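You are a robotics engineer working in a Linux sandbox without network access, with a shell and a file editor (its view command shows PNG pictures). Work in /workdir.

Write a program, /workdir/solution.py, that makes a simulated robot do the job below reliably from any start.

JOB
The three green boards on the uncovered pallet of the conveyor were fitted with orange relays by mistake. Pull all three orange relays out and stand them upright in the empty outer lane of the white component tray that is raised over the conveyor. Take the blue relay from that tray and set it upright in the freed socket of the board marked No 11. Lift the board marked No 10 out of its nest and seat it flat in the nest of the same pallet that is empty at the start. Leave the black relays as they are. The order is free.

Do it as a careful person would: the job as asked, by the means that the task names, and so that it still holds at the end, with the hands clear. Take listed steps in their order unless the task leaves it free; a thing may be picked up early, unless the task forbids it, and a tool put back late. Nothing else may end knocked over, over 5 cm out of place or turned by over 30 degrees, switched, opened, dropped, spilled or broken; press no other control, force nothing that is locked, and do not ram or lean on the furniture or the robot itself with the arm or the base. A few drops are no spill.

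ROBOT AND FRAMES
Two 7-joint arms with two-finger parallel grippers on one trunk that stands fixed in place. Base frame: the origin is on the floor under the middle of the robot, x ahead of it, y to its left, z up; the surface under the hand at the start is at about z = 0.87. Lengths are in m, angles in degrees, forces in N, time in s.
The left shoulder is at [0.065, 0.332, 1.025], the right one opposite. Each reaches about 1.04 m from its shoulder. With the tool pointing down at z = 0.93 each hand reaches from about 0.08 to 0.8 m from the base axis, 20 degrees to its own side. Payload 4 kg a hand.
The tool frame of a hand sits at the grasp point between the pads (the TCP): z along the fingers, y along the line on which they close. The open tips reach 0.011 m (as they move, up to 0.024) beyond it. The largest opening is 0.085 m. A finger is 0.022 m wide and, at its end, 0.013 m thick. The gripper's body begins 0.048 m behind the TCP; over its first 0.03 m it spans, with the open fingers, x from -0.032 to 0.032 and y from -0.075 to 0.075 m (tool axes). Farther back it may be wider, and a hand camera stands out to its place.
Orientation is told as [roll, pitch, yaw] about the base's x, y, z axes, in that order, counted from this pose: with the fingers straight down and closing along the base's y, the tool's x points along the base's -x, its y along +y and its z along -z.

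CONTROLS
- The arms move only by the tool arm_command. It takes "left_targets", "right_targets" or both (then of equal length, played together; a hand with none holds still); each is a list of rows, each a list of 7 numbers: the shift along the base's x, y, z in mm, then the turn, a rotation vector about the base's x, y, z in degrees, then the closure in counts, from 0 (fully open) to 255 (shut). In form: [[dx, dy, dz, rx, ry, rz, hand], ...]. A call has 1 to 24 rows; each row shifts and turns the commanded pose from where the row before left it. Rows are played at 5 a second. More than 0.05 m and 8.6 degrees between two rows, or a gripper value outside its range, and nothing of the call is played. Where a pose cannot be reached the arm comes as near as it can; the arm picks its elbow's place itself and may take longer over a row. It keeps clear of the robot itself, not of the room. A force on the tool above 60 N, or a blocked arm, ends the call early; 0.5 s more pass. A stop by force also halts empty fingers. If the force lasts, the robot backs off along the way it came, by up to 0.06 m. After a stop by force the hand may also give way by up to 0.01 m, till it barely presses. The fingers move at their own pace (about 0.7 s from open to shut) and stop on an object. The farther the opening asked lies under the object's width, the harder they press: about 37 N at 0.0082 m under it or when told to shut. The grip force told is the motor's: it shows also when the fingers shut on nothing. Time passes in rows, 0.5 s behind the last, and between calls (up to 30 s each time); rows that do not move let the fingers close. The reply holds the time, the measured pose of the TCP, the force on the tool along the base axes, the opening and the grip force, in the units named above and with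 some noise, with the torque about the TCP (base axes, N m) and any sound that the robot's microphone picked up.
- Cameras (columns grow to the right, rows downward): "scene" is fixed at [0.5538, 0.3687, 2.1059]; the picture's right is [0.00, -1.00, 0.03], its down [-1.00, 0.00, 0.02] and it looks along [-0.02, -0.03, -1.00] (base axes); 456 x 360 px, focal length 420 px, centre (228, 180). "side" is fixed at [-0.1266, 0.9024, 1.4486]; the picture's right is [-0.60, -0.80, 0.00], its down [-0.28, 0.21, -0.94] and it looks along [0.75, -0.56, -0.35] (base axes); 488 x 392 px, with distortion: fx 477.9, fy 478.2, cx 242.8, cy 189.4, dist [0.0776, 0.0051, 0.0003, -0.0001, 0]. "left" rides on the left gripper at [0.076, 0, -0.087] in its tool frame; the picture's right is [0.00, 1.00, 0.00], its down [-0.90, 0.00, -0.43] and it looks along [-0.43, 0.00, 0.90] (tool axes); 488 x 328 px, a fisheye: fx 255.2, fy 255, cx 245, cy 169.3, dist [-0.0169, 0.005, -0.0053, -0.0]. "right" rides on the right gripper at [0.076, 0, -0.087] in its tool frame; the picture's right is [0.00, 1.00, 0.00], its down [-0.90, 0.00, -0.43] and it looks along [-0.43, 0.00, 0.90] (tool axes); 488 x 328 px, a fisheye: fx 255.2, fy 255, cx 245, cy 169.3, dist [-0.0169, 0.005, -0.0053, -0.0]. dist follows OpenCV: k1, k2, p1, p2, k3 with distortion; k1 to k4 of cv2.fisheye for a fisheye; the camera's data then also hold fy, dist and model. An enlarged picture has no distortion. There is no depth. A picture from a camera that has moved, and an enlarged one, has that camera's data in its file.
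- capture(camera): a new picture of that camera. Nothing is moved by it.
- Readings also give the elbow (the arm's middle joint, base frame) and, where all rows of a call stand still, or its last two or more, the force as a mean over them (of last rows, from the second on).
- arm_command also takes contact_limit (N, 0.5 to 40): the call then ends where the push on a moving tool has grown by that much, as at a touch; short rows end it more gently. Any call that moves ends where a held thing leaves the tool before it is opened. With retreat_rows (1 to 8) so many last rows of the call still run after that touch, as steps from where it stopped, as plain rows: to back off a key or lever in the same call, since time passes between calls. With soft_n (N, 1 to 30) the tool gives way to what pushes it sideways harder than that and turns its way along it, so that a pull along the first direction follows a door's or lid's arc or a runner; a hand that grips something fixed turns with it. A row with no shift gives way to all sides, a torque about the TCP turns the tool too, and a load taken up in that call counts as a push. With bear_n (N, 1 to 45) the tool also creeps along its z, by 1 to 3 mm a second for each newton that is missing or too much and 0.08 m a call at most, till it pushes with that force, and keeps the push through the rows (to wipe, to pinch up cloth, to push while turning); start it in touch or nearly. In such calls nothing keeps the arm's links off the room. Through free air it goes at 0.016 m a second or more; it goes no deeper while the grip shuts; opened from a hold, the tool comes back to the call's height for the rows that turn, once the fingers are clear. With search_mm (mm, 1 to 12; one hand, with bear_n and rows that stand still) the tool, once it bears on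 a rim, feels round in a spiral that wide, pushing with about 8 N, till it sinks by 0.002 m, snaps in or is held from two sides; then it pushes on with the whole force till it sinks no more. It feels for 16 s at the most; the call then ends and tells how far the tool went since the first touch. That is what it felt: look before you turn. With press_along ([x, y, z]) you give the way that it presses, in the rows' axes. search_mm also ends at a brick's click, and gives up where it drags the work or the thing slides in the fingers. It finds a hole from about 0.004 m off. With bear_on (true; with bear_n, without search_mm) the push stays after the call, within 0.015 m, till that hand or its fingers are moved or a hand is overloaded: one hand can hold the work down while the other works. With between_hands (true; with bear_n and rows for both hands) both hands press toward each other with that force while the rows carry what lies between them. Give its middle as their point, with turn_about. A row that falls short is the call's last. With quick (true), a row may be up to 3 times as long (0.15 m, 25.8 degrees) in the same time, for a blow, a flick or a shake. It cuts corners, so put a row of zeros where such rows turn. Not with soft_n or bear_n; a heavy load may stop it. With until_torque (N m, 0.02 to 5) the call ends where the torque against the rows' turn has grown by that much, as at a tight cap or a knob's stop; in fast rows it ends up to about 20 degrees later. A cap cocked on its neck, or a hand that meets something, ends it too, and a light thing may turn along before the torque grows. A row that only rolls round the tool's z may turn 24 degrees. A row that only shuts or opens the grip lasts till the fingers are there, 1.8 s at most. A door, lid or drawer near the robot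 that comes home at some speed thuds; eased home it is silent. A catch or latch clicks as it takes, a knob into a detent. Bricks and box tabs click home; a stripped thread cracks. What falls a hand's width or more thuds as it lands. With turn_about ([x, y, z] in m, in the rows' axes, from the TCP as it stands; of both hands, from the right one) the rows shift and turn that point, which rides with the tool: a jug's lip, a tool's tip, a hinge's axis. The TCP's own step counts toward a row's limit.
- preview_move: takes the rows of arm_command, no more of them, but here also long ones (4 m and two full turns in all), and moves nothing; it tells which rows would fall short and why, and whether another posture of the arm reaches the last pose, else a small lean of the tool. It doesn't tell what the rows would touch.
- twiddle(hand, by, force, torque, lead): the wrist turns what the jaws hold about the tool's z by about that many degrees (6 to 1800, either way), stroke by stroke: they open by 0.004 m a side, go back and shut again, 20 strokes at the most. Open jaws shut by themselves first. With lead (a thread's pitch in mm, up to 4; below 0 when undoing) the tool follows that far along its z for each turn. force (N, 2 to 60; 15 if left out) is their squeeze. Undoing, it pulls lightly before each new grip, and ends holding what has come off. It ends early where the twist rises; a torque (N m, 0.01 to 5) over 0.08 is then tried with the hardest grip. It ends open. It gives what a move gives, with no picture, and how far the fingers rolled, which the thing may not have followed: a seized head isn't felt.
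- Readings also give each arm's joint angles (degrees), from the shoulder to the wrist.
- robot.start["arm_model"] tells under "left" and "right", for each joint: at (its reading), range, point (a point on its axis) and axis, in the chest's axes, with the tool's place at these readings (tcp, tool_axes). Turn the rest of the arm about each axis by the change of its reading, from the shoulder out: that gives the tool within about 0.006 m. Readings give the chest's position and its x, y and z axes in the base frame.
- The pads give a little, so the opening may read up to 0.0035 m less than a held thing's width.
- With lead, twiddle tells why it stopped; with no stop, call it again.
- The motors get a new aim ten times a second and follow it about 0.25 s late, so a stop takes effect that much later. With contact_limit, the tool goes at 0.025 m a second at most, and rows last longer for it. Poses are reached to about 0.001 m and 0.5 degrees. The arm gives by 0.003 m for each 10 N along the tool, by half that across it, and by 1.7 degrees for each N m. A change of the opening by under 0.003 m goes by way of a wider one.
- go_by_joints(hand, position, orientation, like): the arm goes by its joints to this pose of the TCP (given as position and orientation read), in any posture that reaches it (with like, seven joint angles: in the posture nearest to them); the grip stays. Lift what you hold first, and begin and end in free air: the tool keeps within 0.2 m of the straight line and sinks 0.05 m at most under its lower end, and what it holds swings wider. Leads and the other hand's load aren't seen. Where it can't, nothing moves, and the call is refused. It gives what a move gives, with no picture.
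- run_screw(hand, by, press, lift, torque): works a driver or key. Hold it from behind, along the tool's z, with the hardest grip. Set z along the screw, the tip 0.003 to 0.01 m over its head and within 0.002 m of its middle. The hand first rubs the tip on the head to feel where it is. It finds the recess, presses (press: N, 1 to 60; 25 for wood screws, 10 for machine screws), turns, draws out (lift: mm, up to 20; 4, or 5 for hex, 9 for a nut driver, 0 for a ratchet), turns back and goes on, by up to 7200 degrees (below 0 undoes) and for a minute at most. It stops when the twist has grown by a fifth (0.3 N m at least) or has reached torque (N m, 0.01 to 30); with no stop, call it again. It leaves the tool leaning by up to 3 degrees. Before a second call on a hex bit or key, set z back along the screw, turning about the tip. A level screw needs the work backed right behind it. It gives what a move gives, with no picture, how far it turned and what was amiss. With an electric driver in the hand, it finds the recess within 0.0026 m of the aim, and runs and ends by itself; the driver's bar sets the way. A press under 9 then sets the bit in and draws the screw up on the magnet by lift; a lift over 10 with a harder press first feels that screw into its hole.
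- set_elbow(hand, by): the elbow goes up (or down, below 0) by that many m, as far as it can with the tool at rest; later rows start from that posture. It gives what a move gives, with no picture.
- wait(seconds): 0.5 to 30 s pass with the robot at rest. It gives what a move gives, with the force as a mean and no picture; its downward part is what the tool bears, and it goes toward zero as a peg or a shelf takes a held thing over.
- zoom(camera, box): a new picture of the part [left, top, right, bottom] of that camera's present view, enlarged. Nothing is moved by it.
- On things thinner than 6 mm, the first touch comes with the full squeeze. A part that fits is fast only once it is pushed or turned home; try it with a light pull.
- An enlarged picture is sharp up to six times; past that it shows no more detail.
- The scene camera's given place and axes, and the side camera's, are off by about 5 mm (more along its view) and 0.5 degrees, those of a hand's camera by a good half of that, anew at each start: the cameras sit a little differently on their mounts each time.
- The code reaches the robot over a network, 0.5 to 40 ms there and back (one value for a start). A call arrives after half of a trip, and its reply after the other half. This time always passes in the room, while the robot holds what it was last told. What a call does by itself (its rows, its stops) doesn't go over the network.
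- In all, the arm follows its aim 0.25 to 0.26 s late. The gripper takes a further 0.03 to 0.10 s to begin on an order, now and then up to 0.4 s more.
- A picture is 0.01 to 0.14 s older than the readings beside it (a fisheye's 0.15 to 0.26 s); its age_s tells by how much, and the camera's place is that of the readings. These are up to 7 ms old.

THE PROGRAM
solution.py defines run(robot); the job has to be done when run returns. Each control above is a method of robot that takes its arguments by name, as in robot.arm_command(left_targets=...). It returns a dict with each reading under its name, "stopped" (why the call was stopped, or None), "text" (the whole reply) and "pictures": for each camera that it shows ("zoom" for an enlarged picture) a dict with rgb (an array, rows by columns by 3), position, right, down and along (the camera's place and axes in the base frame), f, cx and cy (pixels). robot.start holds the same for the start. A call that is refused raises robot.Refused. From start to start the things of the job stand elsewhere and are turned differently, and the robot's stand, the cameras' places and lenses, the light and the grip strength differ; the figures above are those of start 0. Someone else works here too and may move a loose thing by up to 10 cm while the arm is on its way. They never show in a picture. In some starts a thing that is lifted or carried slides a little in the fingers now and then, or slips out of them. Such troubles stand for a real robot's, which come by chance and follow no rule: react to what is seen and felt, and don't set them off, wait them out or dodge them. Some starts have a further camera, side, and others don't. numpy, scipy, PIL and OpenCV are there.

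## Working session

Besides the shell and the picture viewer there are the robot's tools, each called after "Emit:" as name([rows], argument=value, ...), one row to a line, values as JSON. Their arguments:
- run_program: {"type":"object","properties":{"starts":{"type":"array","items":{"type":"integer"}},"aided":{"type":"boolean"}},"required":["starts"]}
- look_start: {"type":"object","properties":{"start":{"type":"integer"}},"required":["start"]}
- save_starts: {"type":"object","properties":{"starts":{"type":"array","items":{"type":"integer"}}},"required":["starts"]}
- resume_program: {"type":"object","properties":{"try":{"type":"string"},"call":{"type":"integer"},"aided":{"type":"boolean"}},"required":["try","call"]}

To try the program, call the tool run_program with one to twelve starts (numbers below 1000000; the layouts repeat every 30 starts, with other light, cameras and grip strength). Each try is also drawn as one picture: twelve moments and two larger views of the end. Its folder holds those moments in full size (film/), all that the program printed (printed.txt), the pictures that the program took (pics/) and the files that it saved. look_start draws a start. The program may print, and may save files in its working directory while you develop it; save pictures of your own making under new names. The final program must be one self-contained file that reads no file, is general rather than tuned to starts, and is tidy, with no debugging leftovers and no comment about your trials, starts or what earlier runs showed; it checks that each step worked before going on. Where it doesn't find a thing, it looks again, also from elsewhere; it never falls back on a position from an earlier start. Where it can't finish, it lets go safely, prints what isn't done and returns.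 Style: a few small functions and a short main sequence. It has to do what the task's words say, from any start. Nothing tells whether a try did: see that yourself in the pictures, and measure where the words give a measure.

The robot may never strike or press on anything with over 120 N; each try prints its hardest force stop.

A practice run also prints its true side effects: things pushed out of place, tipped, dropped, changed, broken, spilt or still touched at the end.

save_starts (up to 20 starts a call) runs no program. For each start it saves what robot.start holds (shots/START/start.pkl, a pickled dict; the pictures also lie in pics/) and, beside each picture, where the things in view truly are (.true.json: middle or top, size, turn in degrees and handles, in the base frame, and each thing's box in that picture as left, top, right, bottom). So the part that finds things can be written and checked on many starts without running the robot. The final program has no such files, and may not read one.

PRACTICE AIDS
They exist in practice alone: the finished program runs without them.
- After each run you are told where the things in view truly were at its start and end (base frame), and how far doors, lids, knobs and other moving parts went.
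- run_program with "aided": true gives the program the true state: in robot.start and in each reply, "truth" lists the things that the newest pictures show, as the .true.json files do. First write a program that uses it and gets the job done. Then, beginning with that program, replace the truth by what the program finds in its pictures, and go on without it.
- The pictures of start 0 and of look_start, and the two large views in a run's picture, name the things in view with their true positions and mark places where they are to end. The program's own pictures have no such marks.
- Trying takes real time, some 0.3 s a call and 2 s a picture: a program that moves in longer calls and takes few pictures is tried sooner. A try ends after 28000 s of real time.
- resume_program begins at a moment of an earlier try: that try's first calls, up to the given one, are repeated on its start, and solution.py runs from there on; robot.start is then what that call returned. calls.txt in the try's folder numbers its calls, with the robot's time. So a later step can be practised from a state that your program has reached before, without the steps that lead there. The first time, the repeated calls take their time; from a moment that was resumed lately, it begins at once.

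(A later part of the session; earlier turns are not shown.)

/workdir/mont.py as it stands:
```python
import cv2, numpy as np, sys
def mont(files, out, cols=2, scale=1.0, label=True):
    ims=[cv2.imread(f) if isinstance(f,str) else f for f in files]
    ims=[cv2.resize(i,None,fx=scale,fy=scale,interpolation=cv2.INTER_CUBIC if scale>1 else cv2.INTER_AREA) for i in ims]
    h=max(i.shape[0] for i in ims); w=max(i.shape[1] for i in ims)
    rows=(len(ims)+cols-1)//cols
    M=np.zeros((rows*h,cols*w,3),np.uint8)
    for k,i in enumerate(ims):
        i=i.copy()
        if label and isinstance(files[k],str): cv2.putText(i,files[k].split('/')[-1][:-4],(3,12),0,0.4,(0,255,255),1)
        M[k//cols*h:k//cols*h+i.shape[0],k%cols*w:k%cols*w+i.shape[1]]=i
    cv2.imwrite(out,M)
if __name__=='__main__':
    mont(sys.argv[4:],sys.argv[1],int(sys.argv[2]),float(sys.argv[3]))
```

View /workdir/v/a.png

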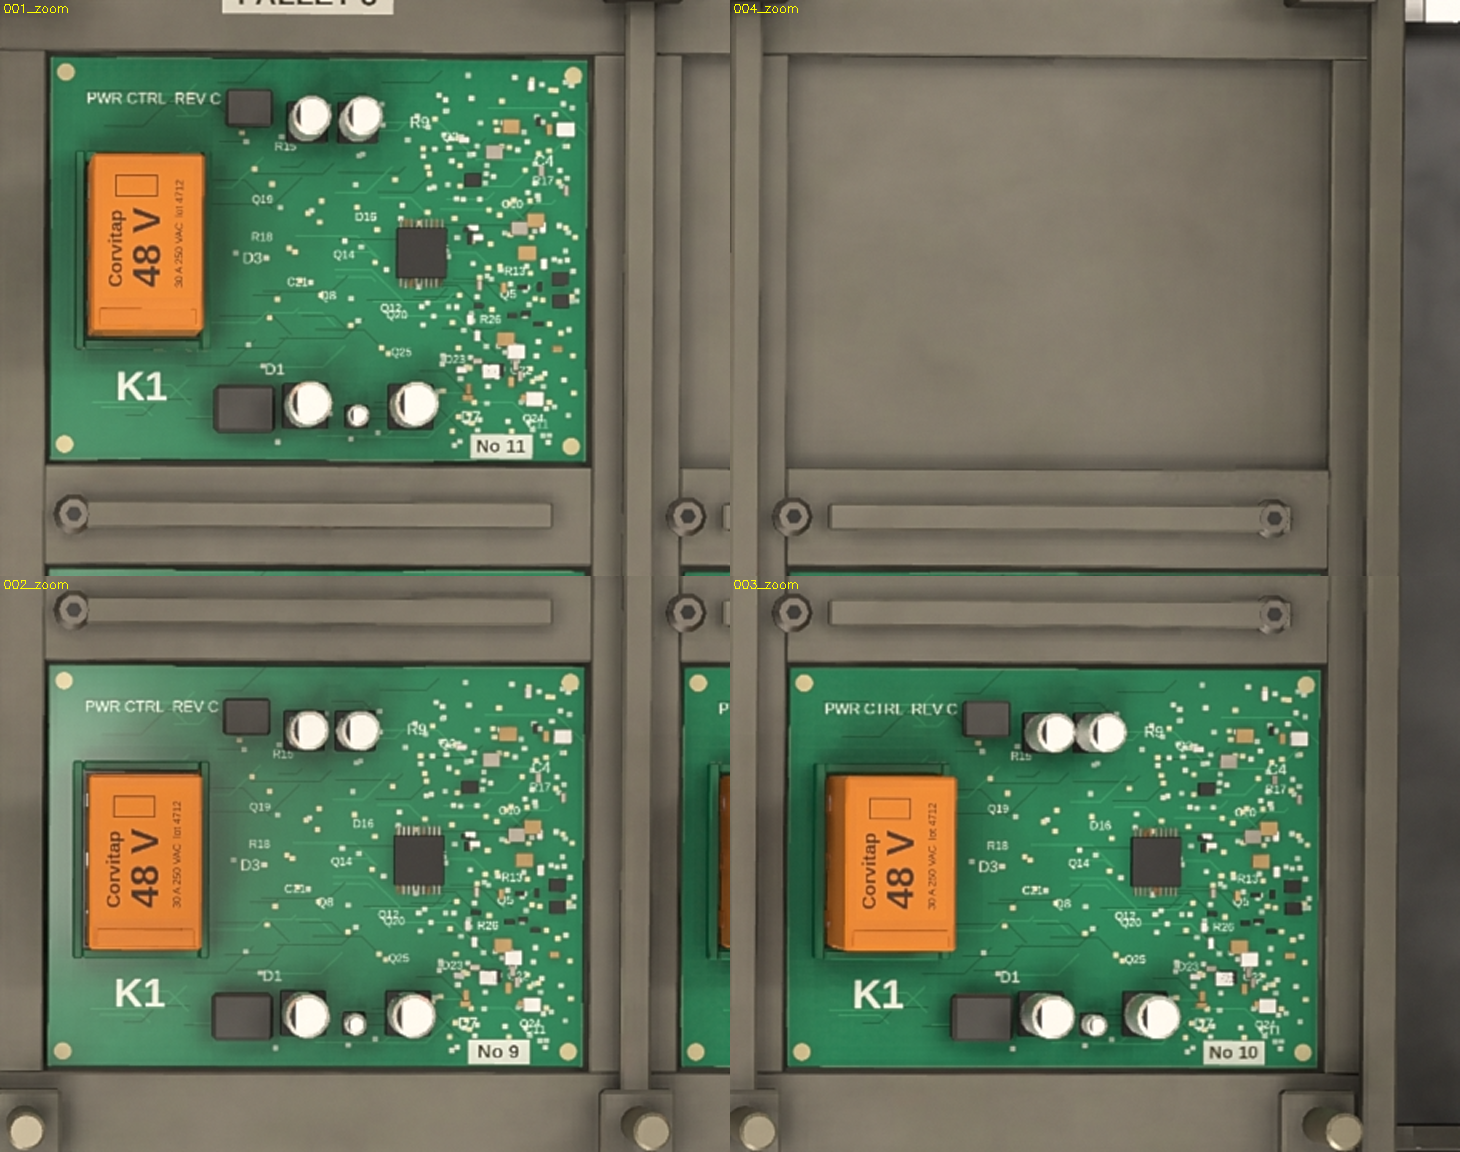

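View /workdir/v/b.png

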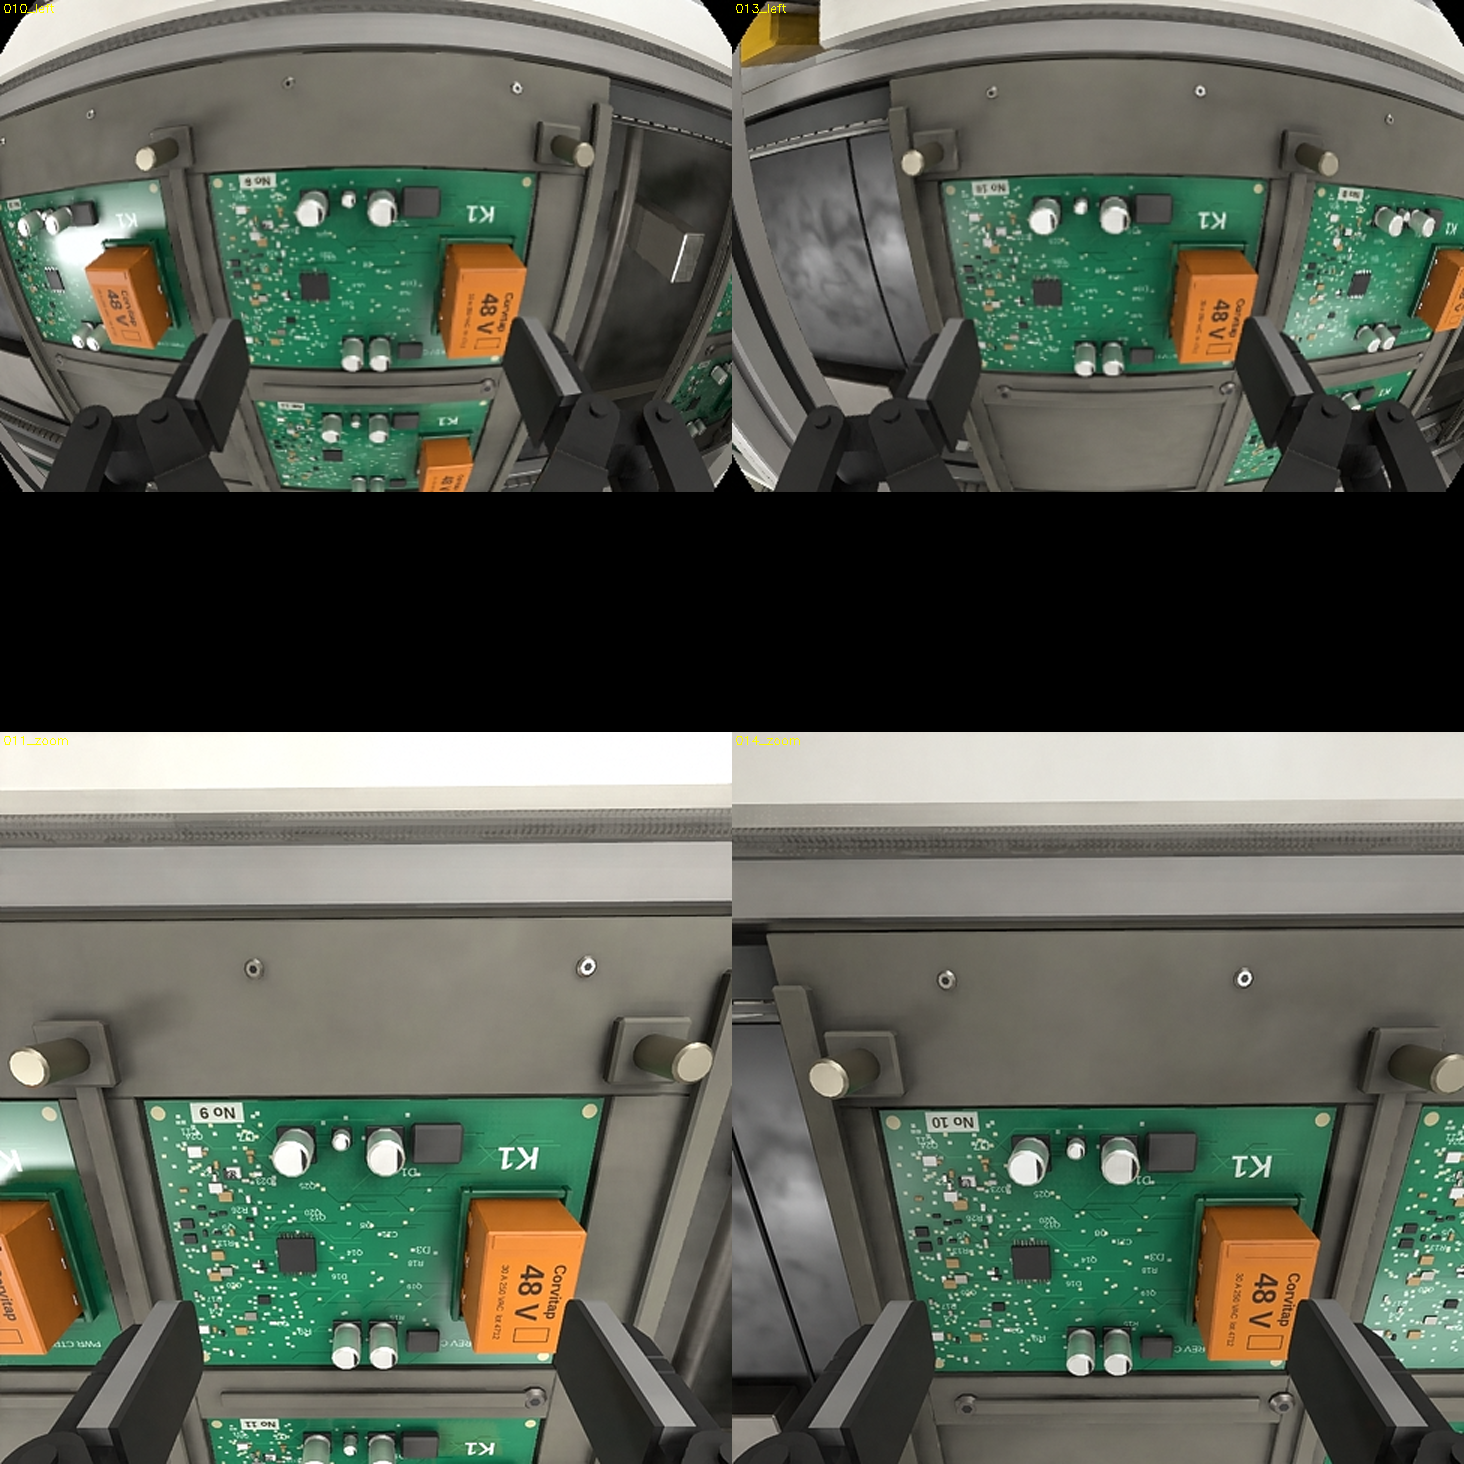

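```bash
cd /workdir; cat > kin.py <<'EOF'
import numpy as np, pickle
from scipy.spatial.transform import Rotation as Rot
from scipy.optimize import least_squares
st=pickle.load(open('shots/0/start.pkl','rb'))
M=st['arm_model']['left']; CH=np.array(st['chest position'])
AT=np.array(M['at']); RG=np.array(M['range']); PT=np.array(M['point']); AX=np.array(M['axis']); AX/=np.linalg.norm(AX,axis=1)[:,None]
R0=np.diag([-1.,1,-1])
def fk(q, all=False):
    R=np.eye(3); t=np.zeros(3); pts=[]
    for i in range(7):
        pts.append(R@PT[i]+t+CH)
        Ri=Rot.from_rotvec(AX[i]*np.radians(q[i]-AT[i])).as_matrix()
        t=t+R@(PT[i]-Ri@PT[i]); R=R@Ri
    p=R@np.array(M['tcp'])+t+CH
    if all: return p,R,pts
    return p,R   # R: turn from down pose
def ik(p,R,q0,margin=3):
    def f(q):
        a,B=fk(q); return np.r_[(a-p)*1000,np.degrees(Rot.from_matrix(B@R.T).as_rotvec())*5,(q-q0)*0.002]
    lo,hi=RG[:,0]+margin,RG[:,1]-margin
    r=least_squares(f,np.clip(q0,lo+.01,hi-.01),bounds=(lo,hi))
    return r.x,np.linalg.norm(r.fun[:6])
def ori(yaw,lean,side=0):
    return (Rot.from_euler('x',side,degrees=True)*Rot.from_euler('y',-lean,degrees=True)*Rot.from_euler('z',yaw,degrees=True)).as_matrix()
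if __name__=='__main__':
    print(fk([21.6, 20.6, 16.4, 86.5, -6.1, 73.8, 175.6]))
    print(ori(180,25)@R0)
    for p in [(0.551,0.796,1.10),(0.551,0.796,1.17),(0.551,0.796,1.20),(0.65,0.796,1.17),(0.72,0.796,1.10),(0.72,0.796,1.17),(0.55,0.684,1.2),(0.68,0.684,1.1),(0.68,0.684,1.17),(0.68,0.684,1.2),(0.674,0.3,0.96),(0.474,0.113,0.96),(0.72,0.05,0.96),(0.63,0.05,0.96),(0.63,0.05,1.0),(0.55,0.3,1.2)]:
        print(p)
        for lean in (0,15,20,25,30,35):
            q,e=ik(np.array(p),ori(180,lean),np.array([-20,40,0,50,0,80,20.]))
            print('   ',lean,np.round(q),round(e,1))
EOF
python3 kin.py
```

```text
(array([0.50117514, 0.24873172, 1.01992415]), array([[ 9.99998625e-01,  1.44211934e-03,  8.18922213e-04],
       [-1.44443081e-03,  9.99994955e-01,  2.82903383e-03],
       [-8.14838277e-04, -2.83021281e-03,  9.99995663e-01]]))
[[ 9.06307787e-01 -1.10990693e-16  4.22618262e-01]
 [-1.22464680e-16 -1.00000000e+00  0.00000000e+00]
 [ 4.22618262e-01 -5.17558102e-17 -9.06307787e-01]]
(0.551, 0.796, 1.1)
    0 [-42.  57.  32.   5. -31. 114.  45.] 31.9
    15 [-50.  51.  -5.  19.  -7. 100.  45.] 0.0
    20 [-52.  45.  -6.  32. -10.  89.  47.] 0.0
    25 [-55.  42.  -8.  41. -14.  81.  50.] 0.0
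    30 [-58.  39.  -9.  49. -18.  74.  54.] 0.0
    35 [-61.  37. -11.  56. -23.  68.  59.] 0.0
(0.551, 0.796, 1.17)
    0 [-44.  52.  -1.   5.   1. 114.  44.] 59.6
    15 [ -45.   53.   93.    5. -102.  114.   44.] 20.5
    20 [ -46.   54.  112.    5. -126.  113.   43.] 7.4
    25 [-54.  47.  -9.  17. -12.  99.  45.] 0.0
    30 [-57.  41. -10.  31. -17.  88.  49.] 0.0
    35 [-60.  38. -11.  41. -21.  80.  53.] 0.0
(0.551, 0.796, 1.2)
    0 [-44.  50.  -1.   5.   1. 114.  44.] 72.6
    15 [-45.  51.  87.   5. -97. 114.  44.] 33.3
    20 [ -46.   52.  113.    5. -127.  114.   43.] 20.1
    25 [ -48.   52.  112.    5. -130.  112.   43.] 6.8
    30 [-56.  45. -11.  18. -15.  97.  45.] 0.0
    35 [-60.  39. -11.  32. -20.  87.  49.] 0.0
(0.65, 0.796, 1.17)
    0 [ -34.   56.  114.    5. -111.  111.   40.] 102.8
    15 [ -39.   56.  113.    5. -122.  106.   39.] 60.1
    20 [ -40.   56.  113.    5. -125.  104.   39.] 45.7
    25 [ -42.   56.  113.    5. -129.  102.   39.] 31.3
    30 [ -43.   57.  113.    5. -132.  101.   39.] 17.0
    35 [ -45.   57.  110.    5. -133.   99.   40.] 2.8
(0.72, 0.796, 1.1)
    0 [ -32.   63.  114.    5. -112.  103.   37.] 111.8
    15 [ -35.   63.  113.    5. -121.   98.   36.] 67.0
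    20 [ -37.   63.  113.    5. -125.   96.   37.] 52.1
    25 [ -38.   63.  113.    5. -128.   94.   37.] 37.3
    30 [ -39.   63.  113.    5. -131.   92.   38.] 22.6
    35 [ -40.   64.  112.    5. -134.   91.   39.] 8.2
(0.72, 0.796, 1.17)
    0 [ -31.   58.  114.    5. -111.  104.   37.] 135.5
    15 [ -35.   58.  114.    5. -121.   99.   36.] 90.6
    20 [ -36.   58.  113.    5. -125.   97.   36.] 75.5
    25 [ -38.   58.  113.    5. -128.   95.   36.] 60.5
    30 [ -39.   59.  113.    5. -131.   93.   37.] 45.6
    35 [ -40.   59.  113.    5. -135.   92.   37.] 30.8
(0.55, 0.684, 1.2)
    0 [-36.  43.  -0.  18.   0. 114.  36.] 37.2
    15 [-42.  39.  -4.  23.  -7. 106.  36.] 0.0
    20 [-44.  33.  -4.  36. -11.  96.  39.] 0.0
    25 [-47.  29.  -4.  45. -15.  87.  41.] 0.0
    30 [-49.  25.  -4.  53. -20.  80.  45.] 0.0
    35 [-51.  23.  -3.  60. -25.  74.  50.] 0.0
(0.68, 0.684, 1.1)
    0 [ -26.   60.  114.    5. -111.  114.   31.] 54.4
    15 [ -30.   60.  112.    5. -119.  108.   31.] 7.8
    20 [-35.  51.  -5.  20.  -7.  92.  32.] 0.0
    25 [-38.  45.  -6.  35. -10.  79.  34.] 0.0
    30 [-40.  40.  -8.  46. -13.  70.  37.] 0.0
    35 [-43.  37. -10.  54. -16.  61.  41.] 0.0
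(0.68, 0.684, 1.17)
    0 [-26.  54.  91.   5. -88. 114.  32.] 80.7
    15 [ -29.   55.  113.    5. -120.  110.   30.] 34.1
    20 [ -31.   55.  113.    5. -122.  108.   30.] 18.4
    25 [ -32.   55.  110.    5. -122.  106.   31.] 2.7
    30 [-39.  44.  -7.  26. -12.  85.  33.] 0.0
    35 [-42.  39.  -9.  39. -15.  74.  37.] 0.0
(0.68, 0.684, 1.2)
    0 [-26.  52.  86.   5. -83. 114.  32.] 93.1
    15 [ -29.   53.  113.    5. -120.  110.   30.] 46.4
    20 [ -31.   53.  113.    5. -122.  108.   30.] 30.7
    25 [ -32.   53.  113.    5. -125.  106.   30.] 14.9
    30 [-38.  50.  -8.   7. -10.  98.  30.] 0.0
    35 [-41.  41.  -9.  30. -14.  81.  35.] 0.0
(0.674, 0.3, 0.96)
    0 [ 3. 46. -0. 52.  0. 82. -3.] 0.0
    15 [ 3. 35. -0. 76.  1. 54. -4.] 0.0
    20 [ 3. 32.  0. 83.  1. 45. -4.] 0.0
    25 [ 4. 30.  1. 89.  1. 37. -4.] 0.0
    30 [ 6. 28.  3. 95.  0. 27. -4.] 0.0
    35 [  8.  26.   6. 101.  -2.  18.  -2.] 0.0
(0.474, 0.113, 0.96)
    0 [ 23.  26.  -7.  89.   3.  65. -31.] 0.0
    15 [ 27.  18.  -7. 103.  15.  47. -43.] 0.0
    20 [ 30.  17.  -6. 108.  21.  41. -50.] 0.0
    25 [ 33.  15.  -5. 113.  29.  36. -59.] 0.0
    30 [ 36.  14.  -5. 117.  40.  32. -72.] 0.0
    35 [ 34.  14.  -9. 121.  57.  31. -89.] 0.0
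(0.72, 0.05, 0.96)
    0 [  26.   71.  113.    5. -112.  109.  -22.] 15.6
    15 [ 27.  52.   4.  43.   3.  72. -26.] 0.0
    20 [ 29.  48.   6.  53.   5.  62. -28.] 0.0
    25 [ 31.  45.   8.  61.   7.  52. -30.] 0.0
    30 [ 35.  42.  12.  68.   8.  43. -32.] 0.0
    35 [ 40.  41.  19.  75.   7.  35. -34.] 0.0
(0.63, 0.05, 0.96)
    0 [ 26.  50.   0.  45.  -0.  85. -26.] 0.0
    15 [ 31.  39.   3.  68.   6.  60. -32.] 0.0
    20 [ 34.  36.   5.  75.   9.  52. -35.] 0.0
    25 [ 37.  34.   8.  81.  11.  44. -38.] 0.0
    30 [ 43.  33.  15.  87.  13.  36. -41.] 0.0
    35 [ 52.  32.  26.  92.  10.  28. -41.] 0.0
(0.63, 0.05, 1.0)
    0 [ 26.  50.   0.  38.  -0.  92. -26.] 0.0
    15 [ 30.  37.   1.  64.   7.  66. -31.] 0.0
    20 [ 32.  34.   3.  70.  10.  58. -34.] 0.0
    25 [ 35.  32.   5.  77.  13.  51. -38.] 0.0
    30 [ 39.  30.   8.  83.  17.  43. -43.] 0.0
    35 [ 45.  29.  15.  88.  20.  35. -47.] 0.0
(0.55, 0.3, 1.2)
    0 [  2.  28.  -2.  41.   1. 111.  -4.] 0.0
    15 [-1. 15. -7. 63.  3. 87. -6.] 0.0
    20 [-3. 11. -9. 70.  4. 80. -6.] 0.0
    25 [ -4.   7. -11.  76.   4.  72.  -6.] 0.0
    30 [ -6.   4. -12.  82.   4.  64.  -6.] 0.0
    35 [ -8.   0. -14.  88.   4.  57.  -6.] 0.0
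```

```bash
cd /workdir; python3 -c "
import pickle
for s in range(30):
    st=pickle.load(open(f'shots/{s}/start.pkl','rb'))
    print(s,st['left_joint angles'],st['left_orientation'],st['pictures']['left']['f'], st['pictures']['left']['rgb'].shape)
"
cat > devlib.py <<'EOF'
import numpy as np, pickle
from scipy.spatial.transform import Rotation as Rot
def ori(yaw=0, lean=30):
    return Rot.from_euler('xyz', [0, lean, 180 + yaw], degrees=True)
class Arm:
    def __init__(s, robot):
        s.r = robot; s.last = robot.start; s.g = 0; s.out = []
    @property
    def p(s): return np.array(s.last['left_position'])
    @property
    def R(s): return Rot.from_euler('xyz', s.last['left_orientation'], degrees=True)
    def say(s, tag=''):
        l = s.last
        extra = [x for x in l['text'].split('\n') if not x.startswith(('left_', 'right_', 'chest', 'time'))]
        print(tag, l['time'], l['left_position'], l['left_orientation'], 'F', l['left_ft_force'], 'M', l['left_moment'], 'w', l['left_gripper_width'], l['left_grasp_force'], l['stopped'], extra)
    def rows(s, rows, tag='', **kw):
        s.last = s.r.arm_command(left_targets=[list(map(float, r)) for r in rows], **kw); s.say(tag); return s.last
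    def move(s, p=None, R=None, g=None, step=0.04, tag='', **kw):
        p = s.p if p is None else np.array(p, float); R = s.R if R is None else R
        if g is not None: s.g = g
        d = p - s.p; rv = (R * s.R.inv()).as_rotvec(degrees=True)
        n = max(1, int(np.ceil(max(np.linalg.norm(d) / step, np.linalg.norm(rv) / 8))))
        rows = [[*(d / n * 1000), *(rv / n), s.g]] * n
        for i in range(0, n, 24):
            s.rows(rows[i:i+24], tag, **kw)
        return s.last
    def shift(s, d, n=1, tag='', **kw):
        return s.rows([[*(np.array(d) / n * 1000), 0, 0, 0, s.g]] * n, tag, **kw)
    def grip(s, g):
        s.g = g; return s.rows([[0,0,0,0,0,0,g]], 'grip')
    def cap(s, c='left'):
        r = s.r.capture(camera=c); s.out.append((dict(s.last), r)); return r
    def zoom(s, c, b):
        r = s.r.zoom(camera=c, box=b); s.out.append((dict(s.last), r)); return r
    def truth(s):
        r = s.cap('scene')
        for t in r.get('truth', []):
            if t['name'] in ('relay', 'circuit board'): print('    ', t['name'], t['centre'], t['yaw'], t['tilt'])
    def save(s): pickle.dump(s.out, open('out.pkl', 'wb'))
EOF
cat devlib.py - > solution.py <<'EOF'
def run(robot):
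    a = Arm(robot)
    print(type(robot.start['truth']), str(robot.start['truth'])[:300])
    a.last = robot.go_by_joints(hand='left', position=[0.45, 0.3, 1.2], orientation=[0, 30, 180], like=[0, 0, 0, 90, 0, 60, 0]); a.say('joints')
    a.cap()
    a.move([0.56, 0.635, 1.2], ori()); a.cap(); a.zoom('left', [80, 0, 408, 328]); a.cap('side')
    a.move([0.52, 0.747, 1.16], ori()); a.cap(); a.zoom('left', [80, 0, 408, 328])
    a.move([0.5, 0.3, 1.2], ori())
    a.move([0.517, 0.3, 1.02], ori(), g=115); a.move([0.517, 0.3, 1.02], ori()); a.cap(); a.zoom('left', [144, 100, 344, 300])
    a.move([0.517, 0.3, 0.968], ori(), contact_limit=8); a.move([0.517, 0.3, 0.968], ori()); a.cap()
    a.zoom('side', [240, 200, 360, 300])
    a.grip(255); a.cap()
    for i in range(8):
        a.shift([0, 0, 0.0015], tag='pull')
    a.truth(); a.zoom('side', [240, 200, 360, 300])
    a.shift([0, 0, 0.02], 4, tag='pull')
    a.truth(); a.zoom('side', [240, 200, 360, 300]); a.cap()
    a.save()
EOF
```

```text
0 [64.7, -14.4, 46.9, 75.9, 11.4, 113.6, 165.9] [0.0, 0.0, 0.0] 255.2 (328, 488, 3)
1 [-93.4, -19.0, -48.0, 75.5, -15.7, 116.7, -140.2] [0.0, 0.0, 0.0] 255.2 (328, 488, 3)
2 [-10.9, -1.6, 14.9, 64.8, 0.5, 116.8, -154.1] [0.0, 0.0, 0.0] 255.2 (328, 488, 3)
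3 [-91.8, -15.6, -58.5, 72.4, -14.7, 115.1, -152.1] [0.0, 0.0, 0.0] 255.2 (328, 488, 3)
4 [52.9, -12.0, 24.5, 73.6, 5.4, 117.1, 153.5] [-0.2, 0.0, 0.0] 255.2 (328, 488, 3)
5 [-49.5, -13.0, -21.1, 78.3, -5.1, 113.8, -153.2] [0.0, 0.0, 0.0] 255.2 (328, 488, 3)
6 [69.8, -22.7, 27.5, 82.4, 11.6, 117.5, 141.3] [0.0, 0.0, 0.0] 255.2 (328, 488, 3)
7 [-68.2, -11.7, -41.8, 75.0, -8.5, 113.5, -156.4] [0.0, 0.0, 0.0] 255.2 (328, 488, 3)
8 [68.1, -22.6, 26.8, 82.4, 11.2, 117.5, 142.1] [0.0, 0.0, 0.0] 255.2 (328, 488, 3)
9 [-69.8, -8.5, -52.5, 72.3, -7.2, 112.6, -165.2] [0.1, -0.1, 0.0] 255.2 (328, 488, 3)
10 [84.8, -19.1, 54.2, 75.1, 17.0, 115.3, 155.4] [0.0, 0.0, 0.0] 255.2 (328, 488, 3)
11 [-71.6, -12.1, -44.2, 74.8, -9.2, 113.6, -155.6] [0.0, 0.0, 0.0] 255.2 (328, 488, 3)
12 [-71.4, -14.3, -36.8, 76.9, -9.4, 114.4, -148.4] [0.0, 0.0, 0.0] 255.2 (328, 488, 3)
13 [-58.4, -9.7, -38.0, 74.6, -6.4, 112.9, -161.7] [0.0, 0.0, 0.0] 255.2 (328, 488, 3)
14 [-67.6, -14.0, -33.8, 77.2, -8.5, 114.3, -149.0] [0.0, 0.0, 0.0] 255.2 (328, 488, 3)
15 [-93.1, -16.0, -59.1, 72.3, -15.2, 115.3, -151.6] [0.0, 0.0, 0.0] 255.2 (328, 488, 3)
16 [63.7, -21.6, 25.5, 82.3, 10.2, 116.9, 144.9] [0.0, 0.0, 0.0] 255.2 (328, 488, 3)
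17 [-98.8, -19.1, -58.1, 72.4, -18.2, 116.8, -146.2] [0.0, 0.0, 0.0] 255.2 (328, 488, 3)
18 [-71.6, -12.1, -44.2, 74.8, -9.2, 113.6, -155.6] [0.0, 0.0, 0.0] 255.2 (328, 488, 3)
19 [-93.1, -16.7, -57.0, 72.9, -15.5, 115.6, -149.5] [0.0, 0.0, 0.0] 255.2 (328, 488, 3)
20 [-47.6, -10.1, -23.9, 71.7, -4.6, 117.5, -158.1] [0.0, 0.0, 0.0] 255.2 (328, 488, 3)
21 [-61.9, -14.0, -28.4, 78.0, -7.2, 114.2, -148.8] [0.0, 0.0, 0.0] 255.2 (328, 488, 3)
22 [59.2, -20.8, 23.9, 82.3, 9.3, 116.5, 147.5] [0.0, 0.0, 0.0] 255.2 (328, 488, 3)
23 [68.3, -22.5, 27.0, 82.4, 11.3, 117.4, 142.1] [0.0, 0.0, 0.0] 255.2 (328, 488, 3)
24 [-83.0, -16.8, -41.2, 76.8, -12.2, 115.5, -142.3] [0.0, 0.0, 0.0] 255.2 (328, 488, 3)
25 [-69.4, -13.0, -39.2, 75.9, -8.9, 113.9, -152.6] [0.0, 0.0, 0.0] 255.2 (328, 488, 3)
26 [-95.9, -19.1, -52.4, 74.1, -17.0, 116.8, -142.7] [0.0, -0.1, 0.0] 255.2 (328, 488, 3)
27 [-51.5, -9.1, -33.1, 74.9, -5.4, 112.7, -163.3] [0.0, 0.0, 0.0] 255.2 (328, 488, 3)
28 [-70.9, -9.2, -51.8, 72.6, -7.8, 112.8, -163.5] [0.0, -0.1, 0.0] 255.2 (328, 488, 3)
29 [54.7, -8.6, 44.0, 74.0, 6.4, 112.1, 171.4] [0.0, 0.0, 0.0] 255.2 (328, 488, 3)
```

Emit:
run_program(starts=[0], aided=true)

```text
start 0: the program ran to its end; ended at 32 s after 34 calls; force stops 0; side effects: orange relay is still touched; picture: runs/004_start0/film.png
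truly, at the start (base frame, m): relay middle [0.524, 0.3, 0.948], turned -90.0 degrees; third lane of the cell component tray top [0.631, 0.635, 1.064], turned -90.0 degrees; relay middle [0.674, 0.3, 0.948], turned -90.0 degrees; relay middle [0.524, 0.113, 0.948], turned -90.0 degrees; relay middle [0.551, 0.747, 1.079], turned -90.0 degrees; relay socket of board No 11 top [0.674, 0.3, 0.933], turned -90.0 degrees; circuit board middle [0.522, 0.061, 0.941], turned -90.0 degrees; back right nest of pallet 3 top [0.672, 0.061, 0.931], turned -90.0 degrees; main switch middle [0.295, -0.335, 0.79], turned to 90.0 degrees (shut 0.0, open 90.0); emergency stop cover middle [0.291, 0.244, 0.903], turned to -0.0 degrees (shut 0.0, open 135.0); conveyor direction switch middle [0.292, 0.323, 0.885], turned to 0.0 degrees (shut -45.0, open 45.0); conveyor emergency stop middle [0.292, 0.244, 0.897], slid to 0.0 (shut 0.0, open 0.007); conveyor key switch middle [0.292, 0.287, 0.885], turned to 0.0 degrees (shut 0.0, open 90.0); conveyor start button middle [0.292, 0.36, 0.875], slid to -0.0 (shut 0.0, open 0.004); conveyor stop button middle [0.292, 0.398, 0.875], slid to -0.0 (shut 0.0, open 0.004); circuit board middle [0.522, 0.248, 0.941], turned -90.0 degrees
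truly, at the end (base frame, m): relay middle [0.525, 0.299, 0.981], turned -90.0 degrees; third lane of the cell component tray top [0.631, 0.635, 1.064], turned -90.0 degrees; relay middle [0.674, 0.3, 0.948], turned -90.0 degrees; relay middle [0.524, 0.113, 0.948], turned -90.0 degrees; relay middle [0.551, 0.747, 1.079], turned -90.0 degrees; relay socket of board No 11 top [0.674, 0.3, 0.933], turned -90.0 degrees; circuit board middle [0.522, 0.061, 0.941], turned -90.0 degrees; back right nest of pallet 3 top [0.672, 0.061, 0.931], turned -90.0 degrees; circuit board middle [0.523, 0.248, 0.941], turned -90.0 degrees; board pallet middle [0.597, 0.162, 0.945], turned -90.0 degrees; circuit board middle [0.672, 0.248, 0.941], turned -90.0 degrees; emergency stop cover middle [0.291, 0.244, 0.903], turned to -0.0 degrees (shut 0.0, open 135.0); conveyor key switch middle [0.292, 0.287, 0.885], turned to 0.0 degrees (shut 0.0, open 90.0); conveyor emergency stop middle [0.292, 0.244, 0.897], slid to 0.0 (shut 0.0, open 0.007); conveyor direction switch middle [0.292, 0.323, 0.885], turned to 0.0 degrees (shut -45.0, open 45.0); conveyor start button middle [0.292, 0.36, 0.875], slid to -0.0 (shut 0.0, open 0.004)
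truly, parts that move: main switch turns from 0 (shut) to 90 (open) degrees: 90 at the start, 90 to 90 on the way, 90 at the end; emergency stop cover turns from 0 (shut) to 135 (open) degrees: -0 at the start, -0 to -0 on the way, -0 at the end; conveyor direction switch turns from -45 (shut) to 45 (open) degrees: 0 at the start, 0 to 0 on the way, 0 at the end; conveyor emergency stop slides from 0 (shut) to 7 (open) mm: 0 at the start, 0 to 0 on the way, 0 at the end; conveyor key switch turns from 0 (shut) to 90 (open) degrees: 0 at the start, 0 to 0 on the way, 0 at the end; conveyor start button slides from 0 (shut) to 4 (open) mm: -0 at the start, -0 to -0 on the way, -0 at the end; conveyor stop button slides from 0 (shut) to 4 (open) mm: -0 at the start, -0 to -0 on the way, -0 at the end
 None ["left joints allow a turn about the tool's z of: [250.0, -240.0]"]
grip 24.5 [0.5176, 0.2998, 0.9682] [-0.4, 30.3, 179.8] F [-0.5, -0.5, -0.3] M [-0.01, 0.03, 0.0] w 0.032 36.6 None ["left joints allow a turn about the tool's z of: [250.0, -240.0]"]
pull 25.2 [0.5175, 0.3, 0.9693] [-0.4, 30.3, 179.8] F [-0.6, 0.8, -0.5] M [0.03, 0.01, 0.0] w 0.032 37.0 None ["left joints allow a turn about the tool's z of: [250.0, -240.0]"]
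pull 25.9 [0.5175, 0.2991, 0.9702] [-0.4, 30.4, 179.8] F [-0.4, -0.3, -0.7] M [-0.02, 0.0, 0.01] w 0.032 37.1 None ["left joints allow a turn about the tool's z of: [250.0, -240.0]"]
pull 26.6 [0.5178, 0.2991, 0.9723] [-0.4, 30.3, 179.9] F [0.4, -0.4, -0.1] M [0.01, 0.03, 0.0] w 0.032 36.6 None ["left joints allow a turn about the tool's z of: [250.0, -240.0]"]
pull 27.4 [0.5177, 0.2992, 0.9737] [-0.4, 30.3, 179.8] F [0.1, 0.3, -1.4] M [0.0, 0.0, -0.03] w 0.032 37.0 None ["left joints allow a turn about the tool's z of: [250.0, -240.0]"]
pull 28.1 [0.5181, 0.299, 0.975] [-0.4, 30.3, 179.9] F [0.3, 1.9, -1.0] M [0.01, 0.01, 0.0] w 0.032 37.1 None ["left joints allow a turn about the tool's z of: [250.0, -240.0]"]
pull 28.8 [0.5178, 0.2991, 0.9772] [-0.4, 30.4, 179.9] F [0.3, 0.2, -0.6] M [0.04, 0.02, 0.01] w 0.032 36.7 None ["left joints allow a turn about the tool's z of: [250.0, -240.0]"]
pull 29.5 [0.5177, 0.2999, 0.9781] [-0.4, 30.3, 179.8] F [0.2, 0.2, -1.1] M [0.0, 0.02, 0.01] w 0.032 36.8 None ["left joints allow a turn about the tool's z of: [250.0, -240.0]"]
pull 30.3 [0.5177, 0.2988, 0.9801] [-0.4, 30.3, 179.8] F [0.3, -0.2, 0.1] M [0.0, -0.01, 0.02] w 0.032 36.4 None ["left joints allow a turn about the tool's z of: [250.0, -240.0]"]
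     relay [0.525, 0.299, 0.96] -90.0 0
     relay [0.674, 0.3, 0.948] -90.0 0
     relay [0.524, 0.113, 0.948] -90.0 0
     relay [0.551, 0.747, 1.079] -90.0 0
     circuit board [0.522, 0.061, 0.941] -90.0 0
     circuit board [0.523, 0.248, 0.941] -90.0 0
     circuit board [0.672, 0.248, 0.941] -90.0 0
pull 31.6 [0.5179, 0.2991, 1.0012] [-0.4, 30.3, 179.9] F [-0.2, -0.4, -0.7] M [0.01, -0.01, 0.02] w 0.032 37.0 None ["left joints allow a turn about the tool's z of: [240.0, -170.0]"]
     relay [0.525, 0.299, 0.981] -90.0 0
     relay [0.674, 0.3, 0.948] -90.0 0
     relay [0.524, 0.113, 0.948] -90.0 0
     relay [0.551, 0.747, 1.079] -90.0 0
     circuit board [0.522, 0.061, 0.941] -90.0 0
     circuit board [0.523, 0.248, 0.941] -90.0 0
     circuit board [0.672, 0.248, 0.941] -90.0 0
```

```bash
cd /workdir; sed -i "s/extra = \[x for x in l\['text'\].split('\\\\n') if not x.startswith(('left_', 'right_', 'chest', 'time'))\]/extra = [x for x in l['text'].split('\\\\n') if not x.startswith(('left_', 'right_', 'chest', 'time', 'left joints allow'))]/" devlib.py; grep extra devlib.py; head -16 runs/004_start0/printed.txt | cut -c1-250; ls runs/004_start0/pics/*.png | xargs -n1 basename | tr '\n' ' '
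```

```text
        extra = [x for x in l['text'].split('\n') if not x.startswith(('left_', 'right_', 'chest', 'time', 'left joints allow'))]
        print(tag, l['time'], l['left_position'], l['left_orientation'], 'F', l['left_ft_force'], 'M', l['left_moment'], 'w', l['left_gripper_width'], l['left_grasp_force'], l['stopped'], extra)
<class 'list'> [{'name': 'relay', 'centre': [0.524, 0.3, 0.948], 'size': [0.032, 0.05, 0.03], 'yaw': -90.0, 'tilt': 0, 'foot_top_z': [0.933, 0.963]}, {'name': 'third lane of the cell component tray', 'top': [0.631, 0.635, 1.064], 'size': [0.076, 0.3]
joints 9.4 [0.4504, 0.3002, 1.1998] [0.1, 29.8, 179.9] F [0.4, -0.2, 0.4] M [-0.01, 0.02, 0.0] w 0.0851 0.2 None []
 12.5 [0.559, 0.6355, 1.1984] [0.0, 30.2, -179.8] F [-0.2, -0.9, 0.1] M [-0.01, -0.04, -0.02] w 0.0851 0.0 None ["left joints allow a turn about the tool's z of: [130.0, -240.0]"]
 14.7 [0.519, 0.7472, 1.1609] [0.0, 30.2, -179.8] F [-0.2, 0.6, -0.8] M [0.0, -0.01, -0.03] w 0.0851 0.1 None ["left joints allow a turn about the tool's z of: [120.0, -240.0]"]
 17.7 [0.4995, 0.2979, 1.1998] [-0.4, 29.9, 179.9] F [0.5, -0.8, -0.1] M [0.07, 0.01, -0.01] w 0.0851 0.0 None ["left joints allow a turn about the tool's z of: [180.0, -170.0]"]
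 19.2 [0.517, 0.3007, 1.0216] [0.2, 29.9, 179.6] F [-1.1, 0.0, -0.2] M [0.0, 0.01, -0.02] w 0.0473 0.2 None ["left joints allow a turn about the tool's z of: [190.0, -170.0]"]
 19.9 [0.5186, 0.2999, 1.0196] [0.2, 29.9, -179.8] F [-0.9, -0.7, 0.3] M [-0.04, 0.01, 0.02] w 0.0473 0.0 None ["left joints allow a turn about the tool's z of: [190.0, -170.0]"]
 22.6 [0.5165, 0.3008, 0.9686] [0.2, 29.9, -179.8] F [-0.1, 0.4, -0.7] M [-0.01, 0.0, 0.01] w 0.0473 0.1 None ["left joints allow a turn about the tool's z of: [250.0, -240.0]"]
 23.3 [0.5169, 0.2998, 0.9675] [-0.4, 29.9, 179.8] F [-0.6, -1.0, 0.9] M [0.02, 0.02, 0.03] w 0.0473 0.0 None ["left joints allow a turn about the tool's z of: [250.0, -240.0]"]
grip 24.5 [0.5176, 0.2998, 0.9682] [-0.4, 30.3, 179.8] F [-0.5, -0.5, -0.3] M [-0.01, 0.03, 0.0] w 0.032 36.6 None ["left joints allow a turn about the tool's z of: [250.0, -240.0]"]
pull 25.2 [0.5175, 0.3, 0.9693] [-0.4, 30.3, 179.8] F [-0.6, 0.8, -0.5] M [0.03, 0.01, 0.0] w 0.032 37.0 None ["left joints allow a turn about the tool's z of: [250.0, -240.0]"]
pull 25.9 [0.5175, 0.2991, 0.9702] [-0.4, 30.4, 179.8] F [-0.4, -0.3, -0.7] M [-0.02, 0.0, 0.01] w 0.032 37.1 None ["left joints allow a turn about the tool's z of: [250.0, -240.0]"]
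pull 26.6 [0.5178, 0.2991, 0.9723] [-0.4, 30.3, 179.9] F [0.4, -0.4, -0.1] M [0.01, 0.03, 0.0] w 0.032 36.6 None ["left joints allow a turn about the tool's z of: [250.0, -240.0]"]
pull 27.4 [0.5177, 0.2992, 0.9737] [-0.4, 30.3, 179.8] F [0.1, 0.3, -1.4] M [0.0, 0.0, -0.03] w 0.032 37.0 None ["left joints allow a turn about the tool's z of: [250.0, -240.0]"]
pull 28.1 [0.5181, 0.299, 0.975] [-0.4, 30.3, 179.9] F [0.3, 1.9, -1.0] M [0.01, 0.01, 0.0] w 0.032 37.1 None ["left joints allow a turn about the tool's z of: [250.0, -240.0]"]
pull 28.8 [0.5178, 0.2991, 0.9772] [-0.4, 30.4, 179.9] F [0.3, 0.2, -0.6] M [0.04, 0.02, 0.01] w 0.032 36.7 None ["left joints allow a turn about the tool's z of: [250.0, -240.0]"]
000_left.png 000_right.png 000_scene.png 000_side.png 003_left.png 005_left.png 006_zoom.png 007_side.png 010_left.png 011_zoom.png 016_left.png 017_zoom.png 020_left.png 021_zoom.png 023_left.png 034_scene.png 035_zoom.png 037_scene.png 038_zoom.png 039_left.png 
```

```bash
cd /workdir; P=runs/004_start0/pics; python3 mont.py v/a.png 3 1.2 $P/003_left.png $P/005_left.png $P/007_side.png $P/006_zoom.png $P/011_zoom.png  $P/017_zoom.png;  python3 mont.py v/b.png 3 1.2 $P/016_left.png $P/023_left.png $P/039_left.png $P/021_zoom.png $P/035_zoom.png $P/038_zoom.png
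```

```text
(no output)
```

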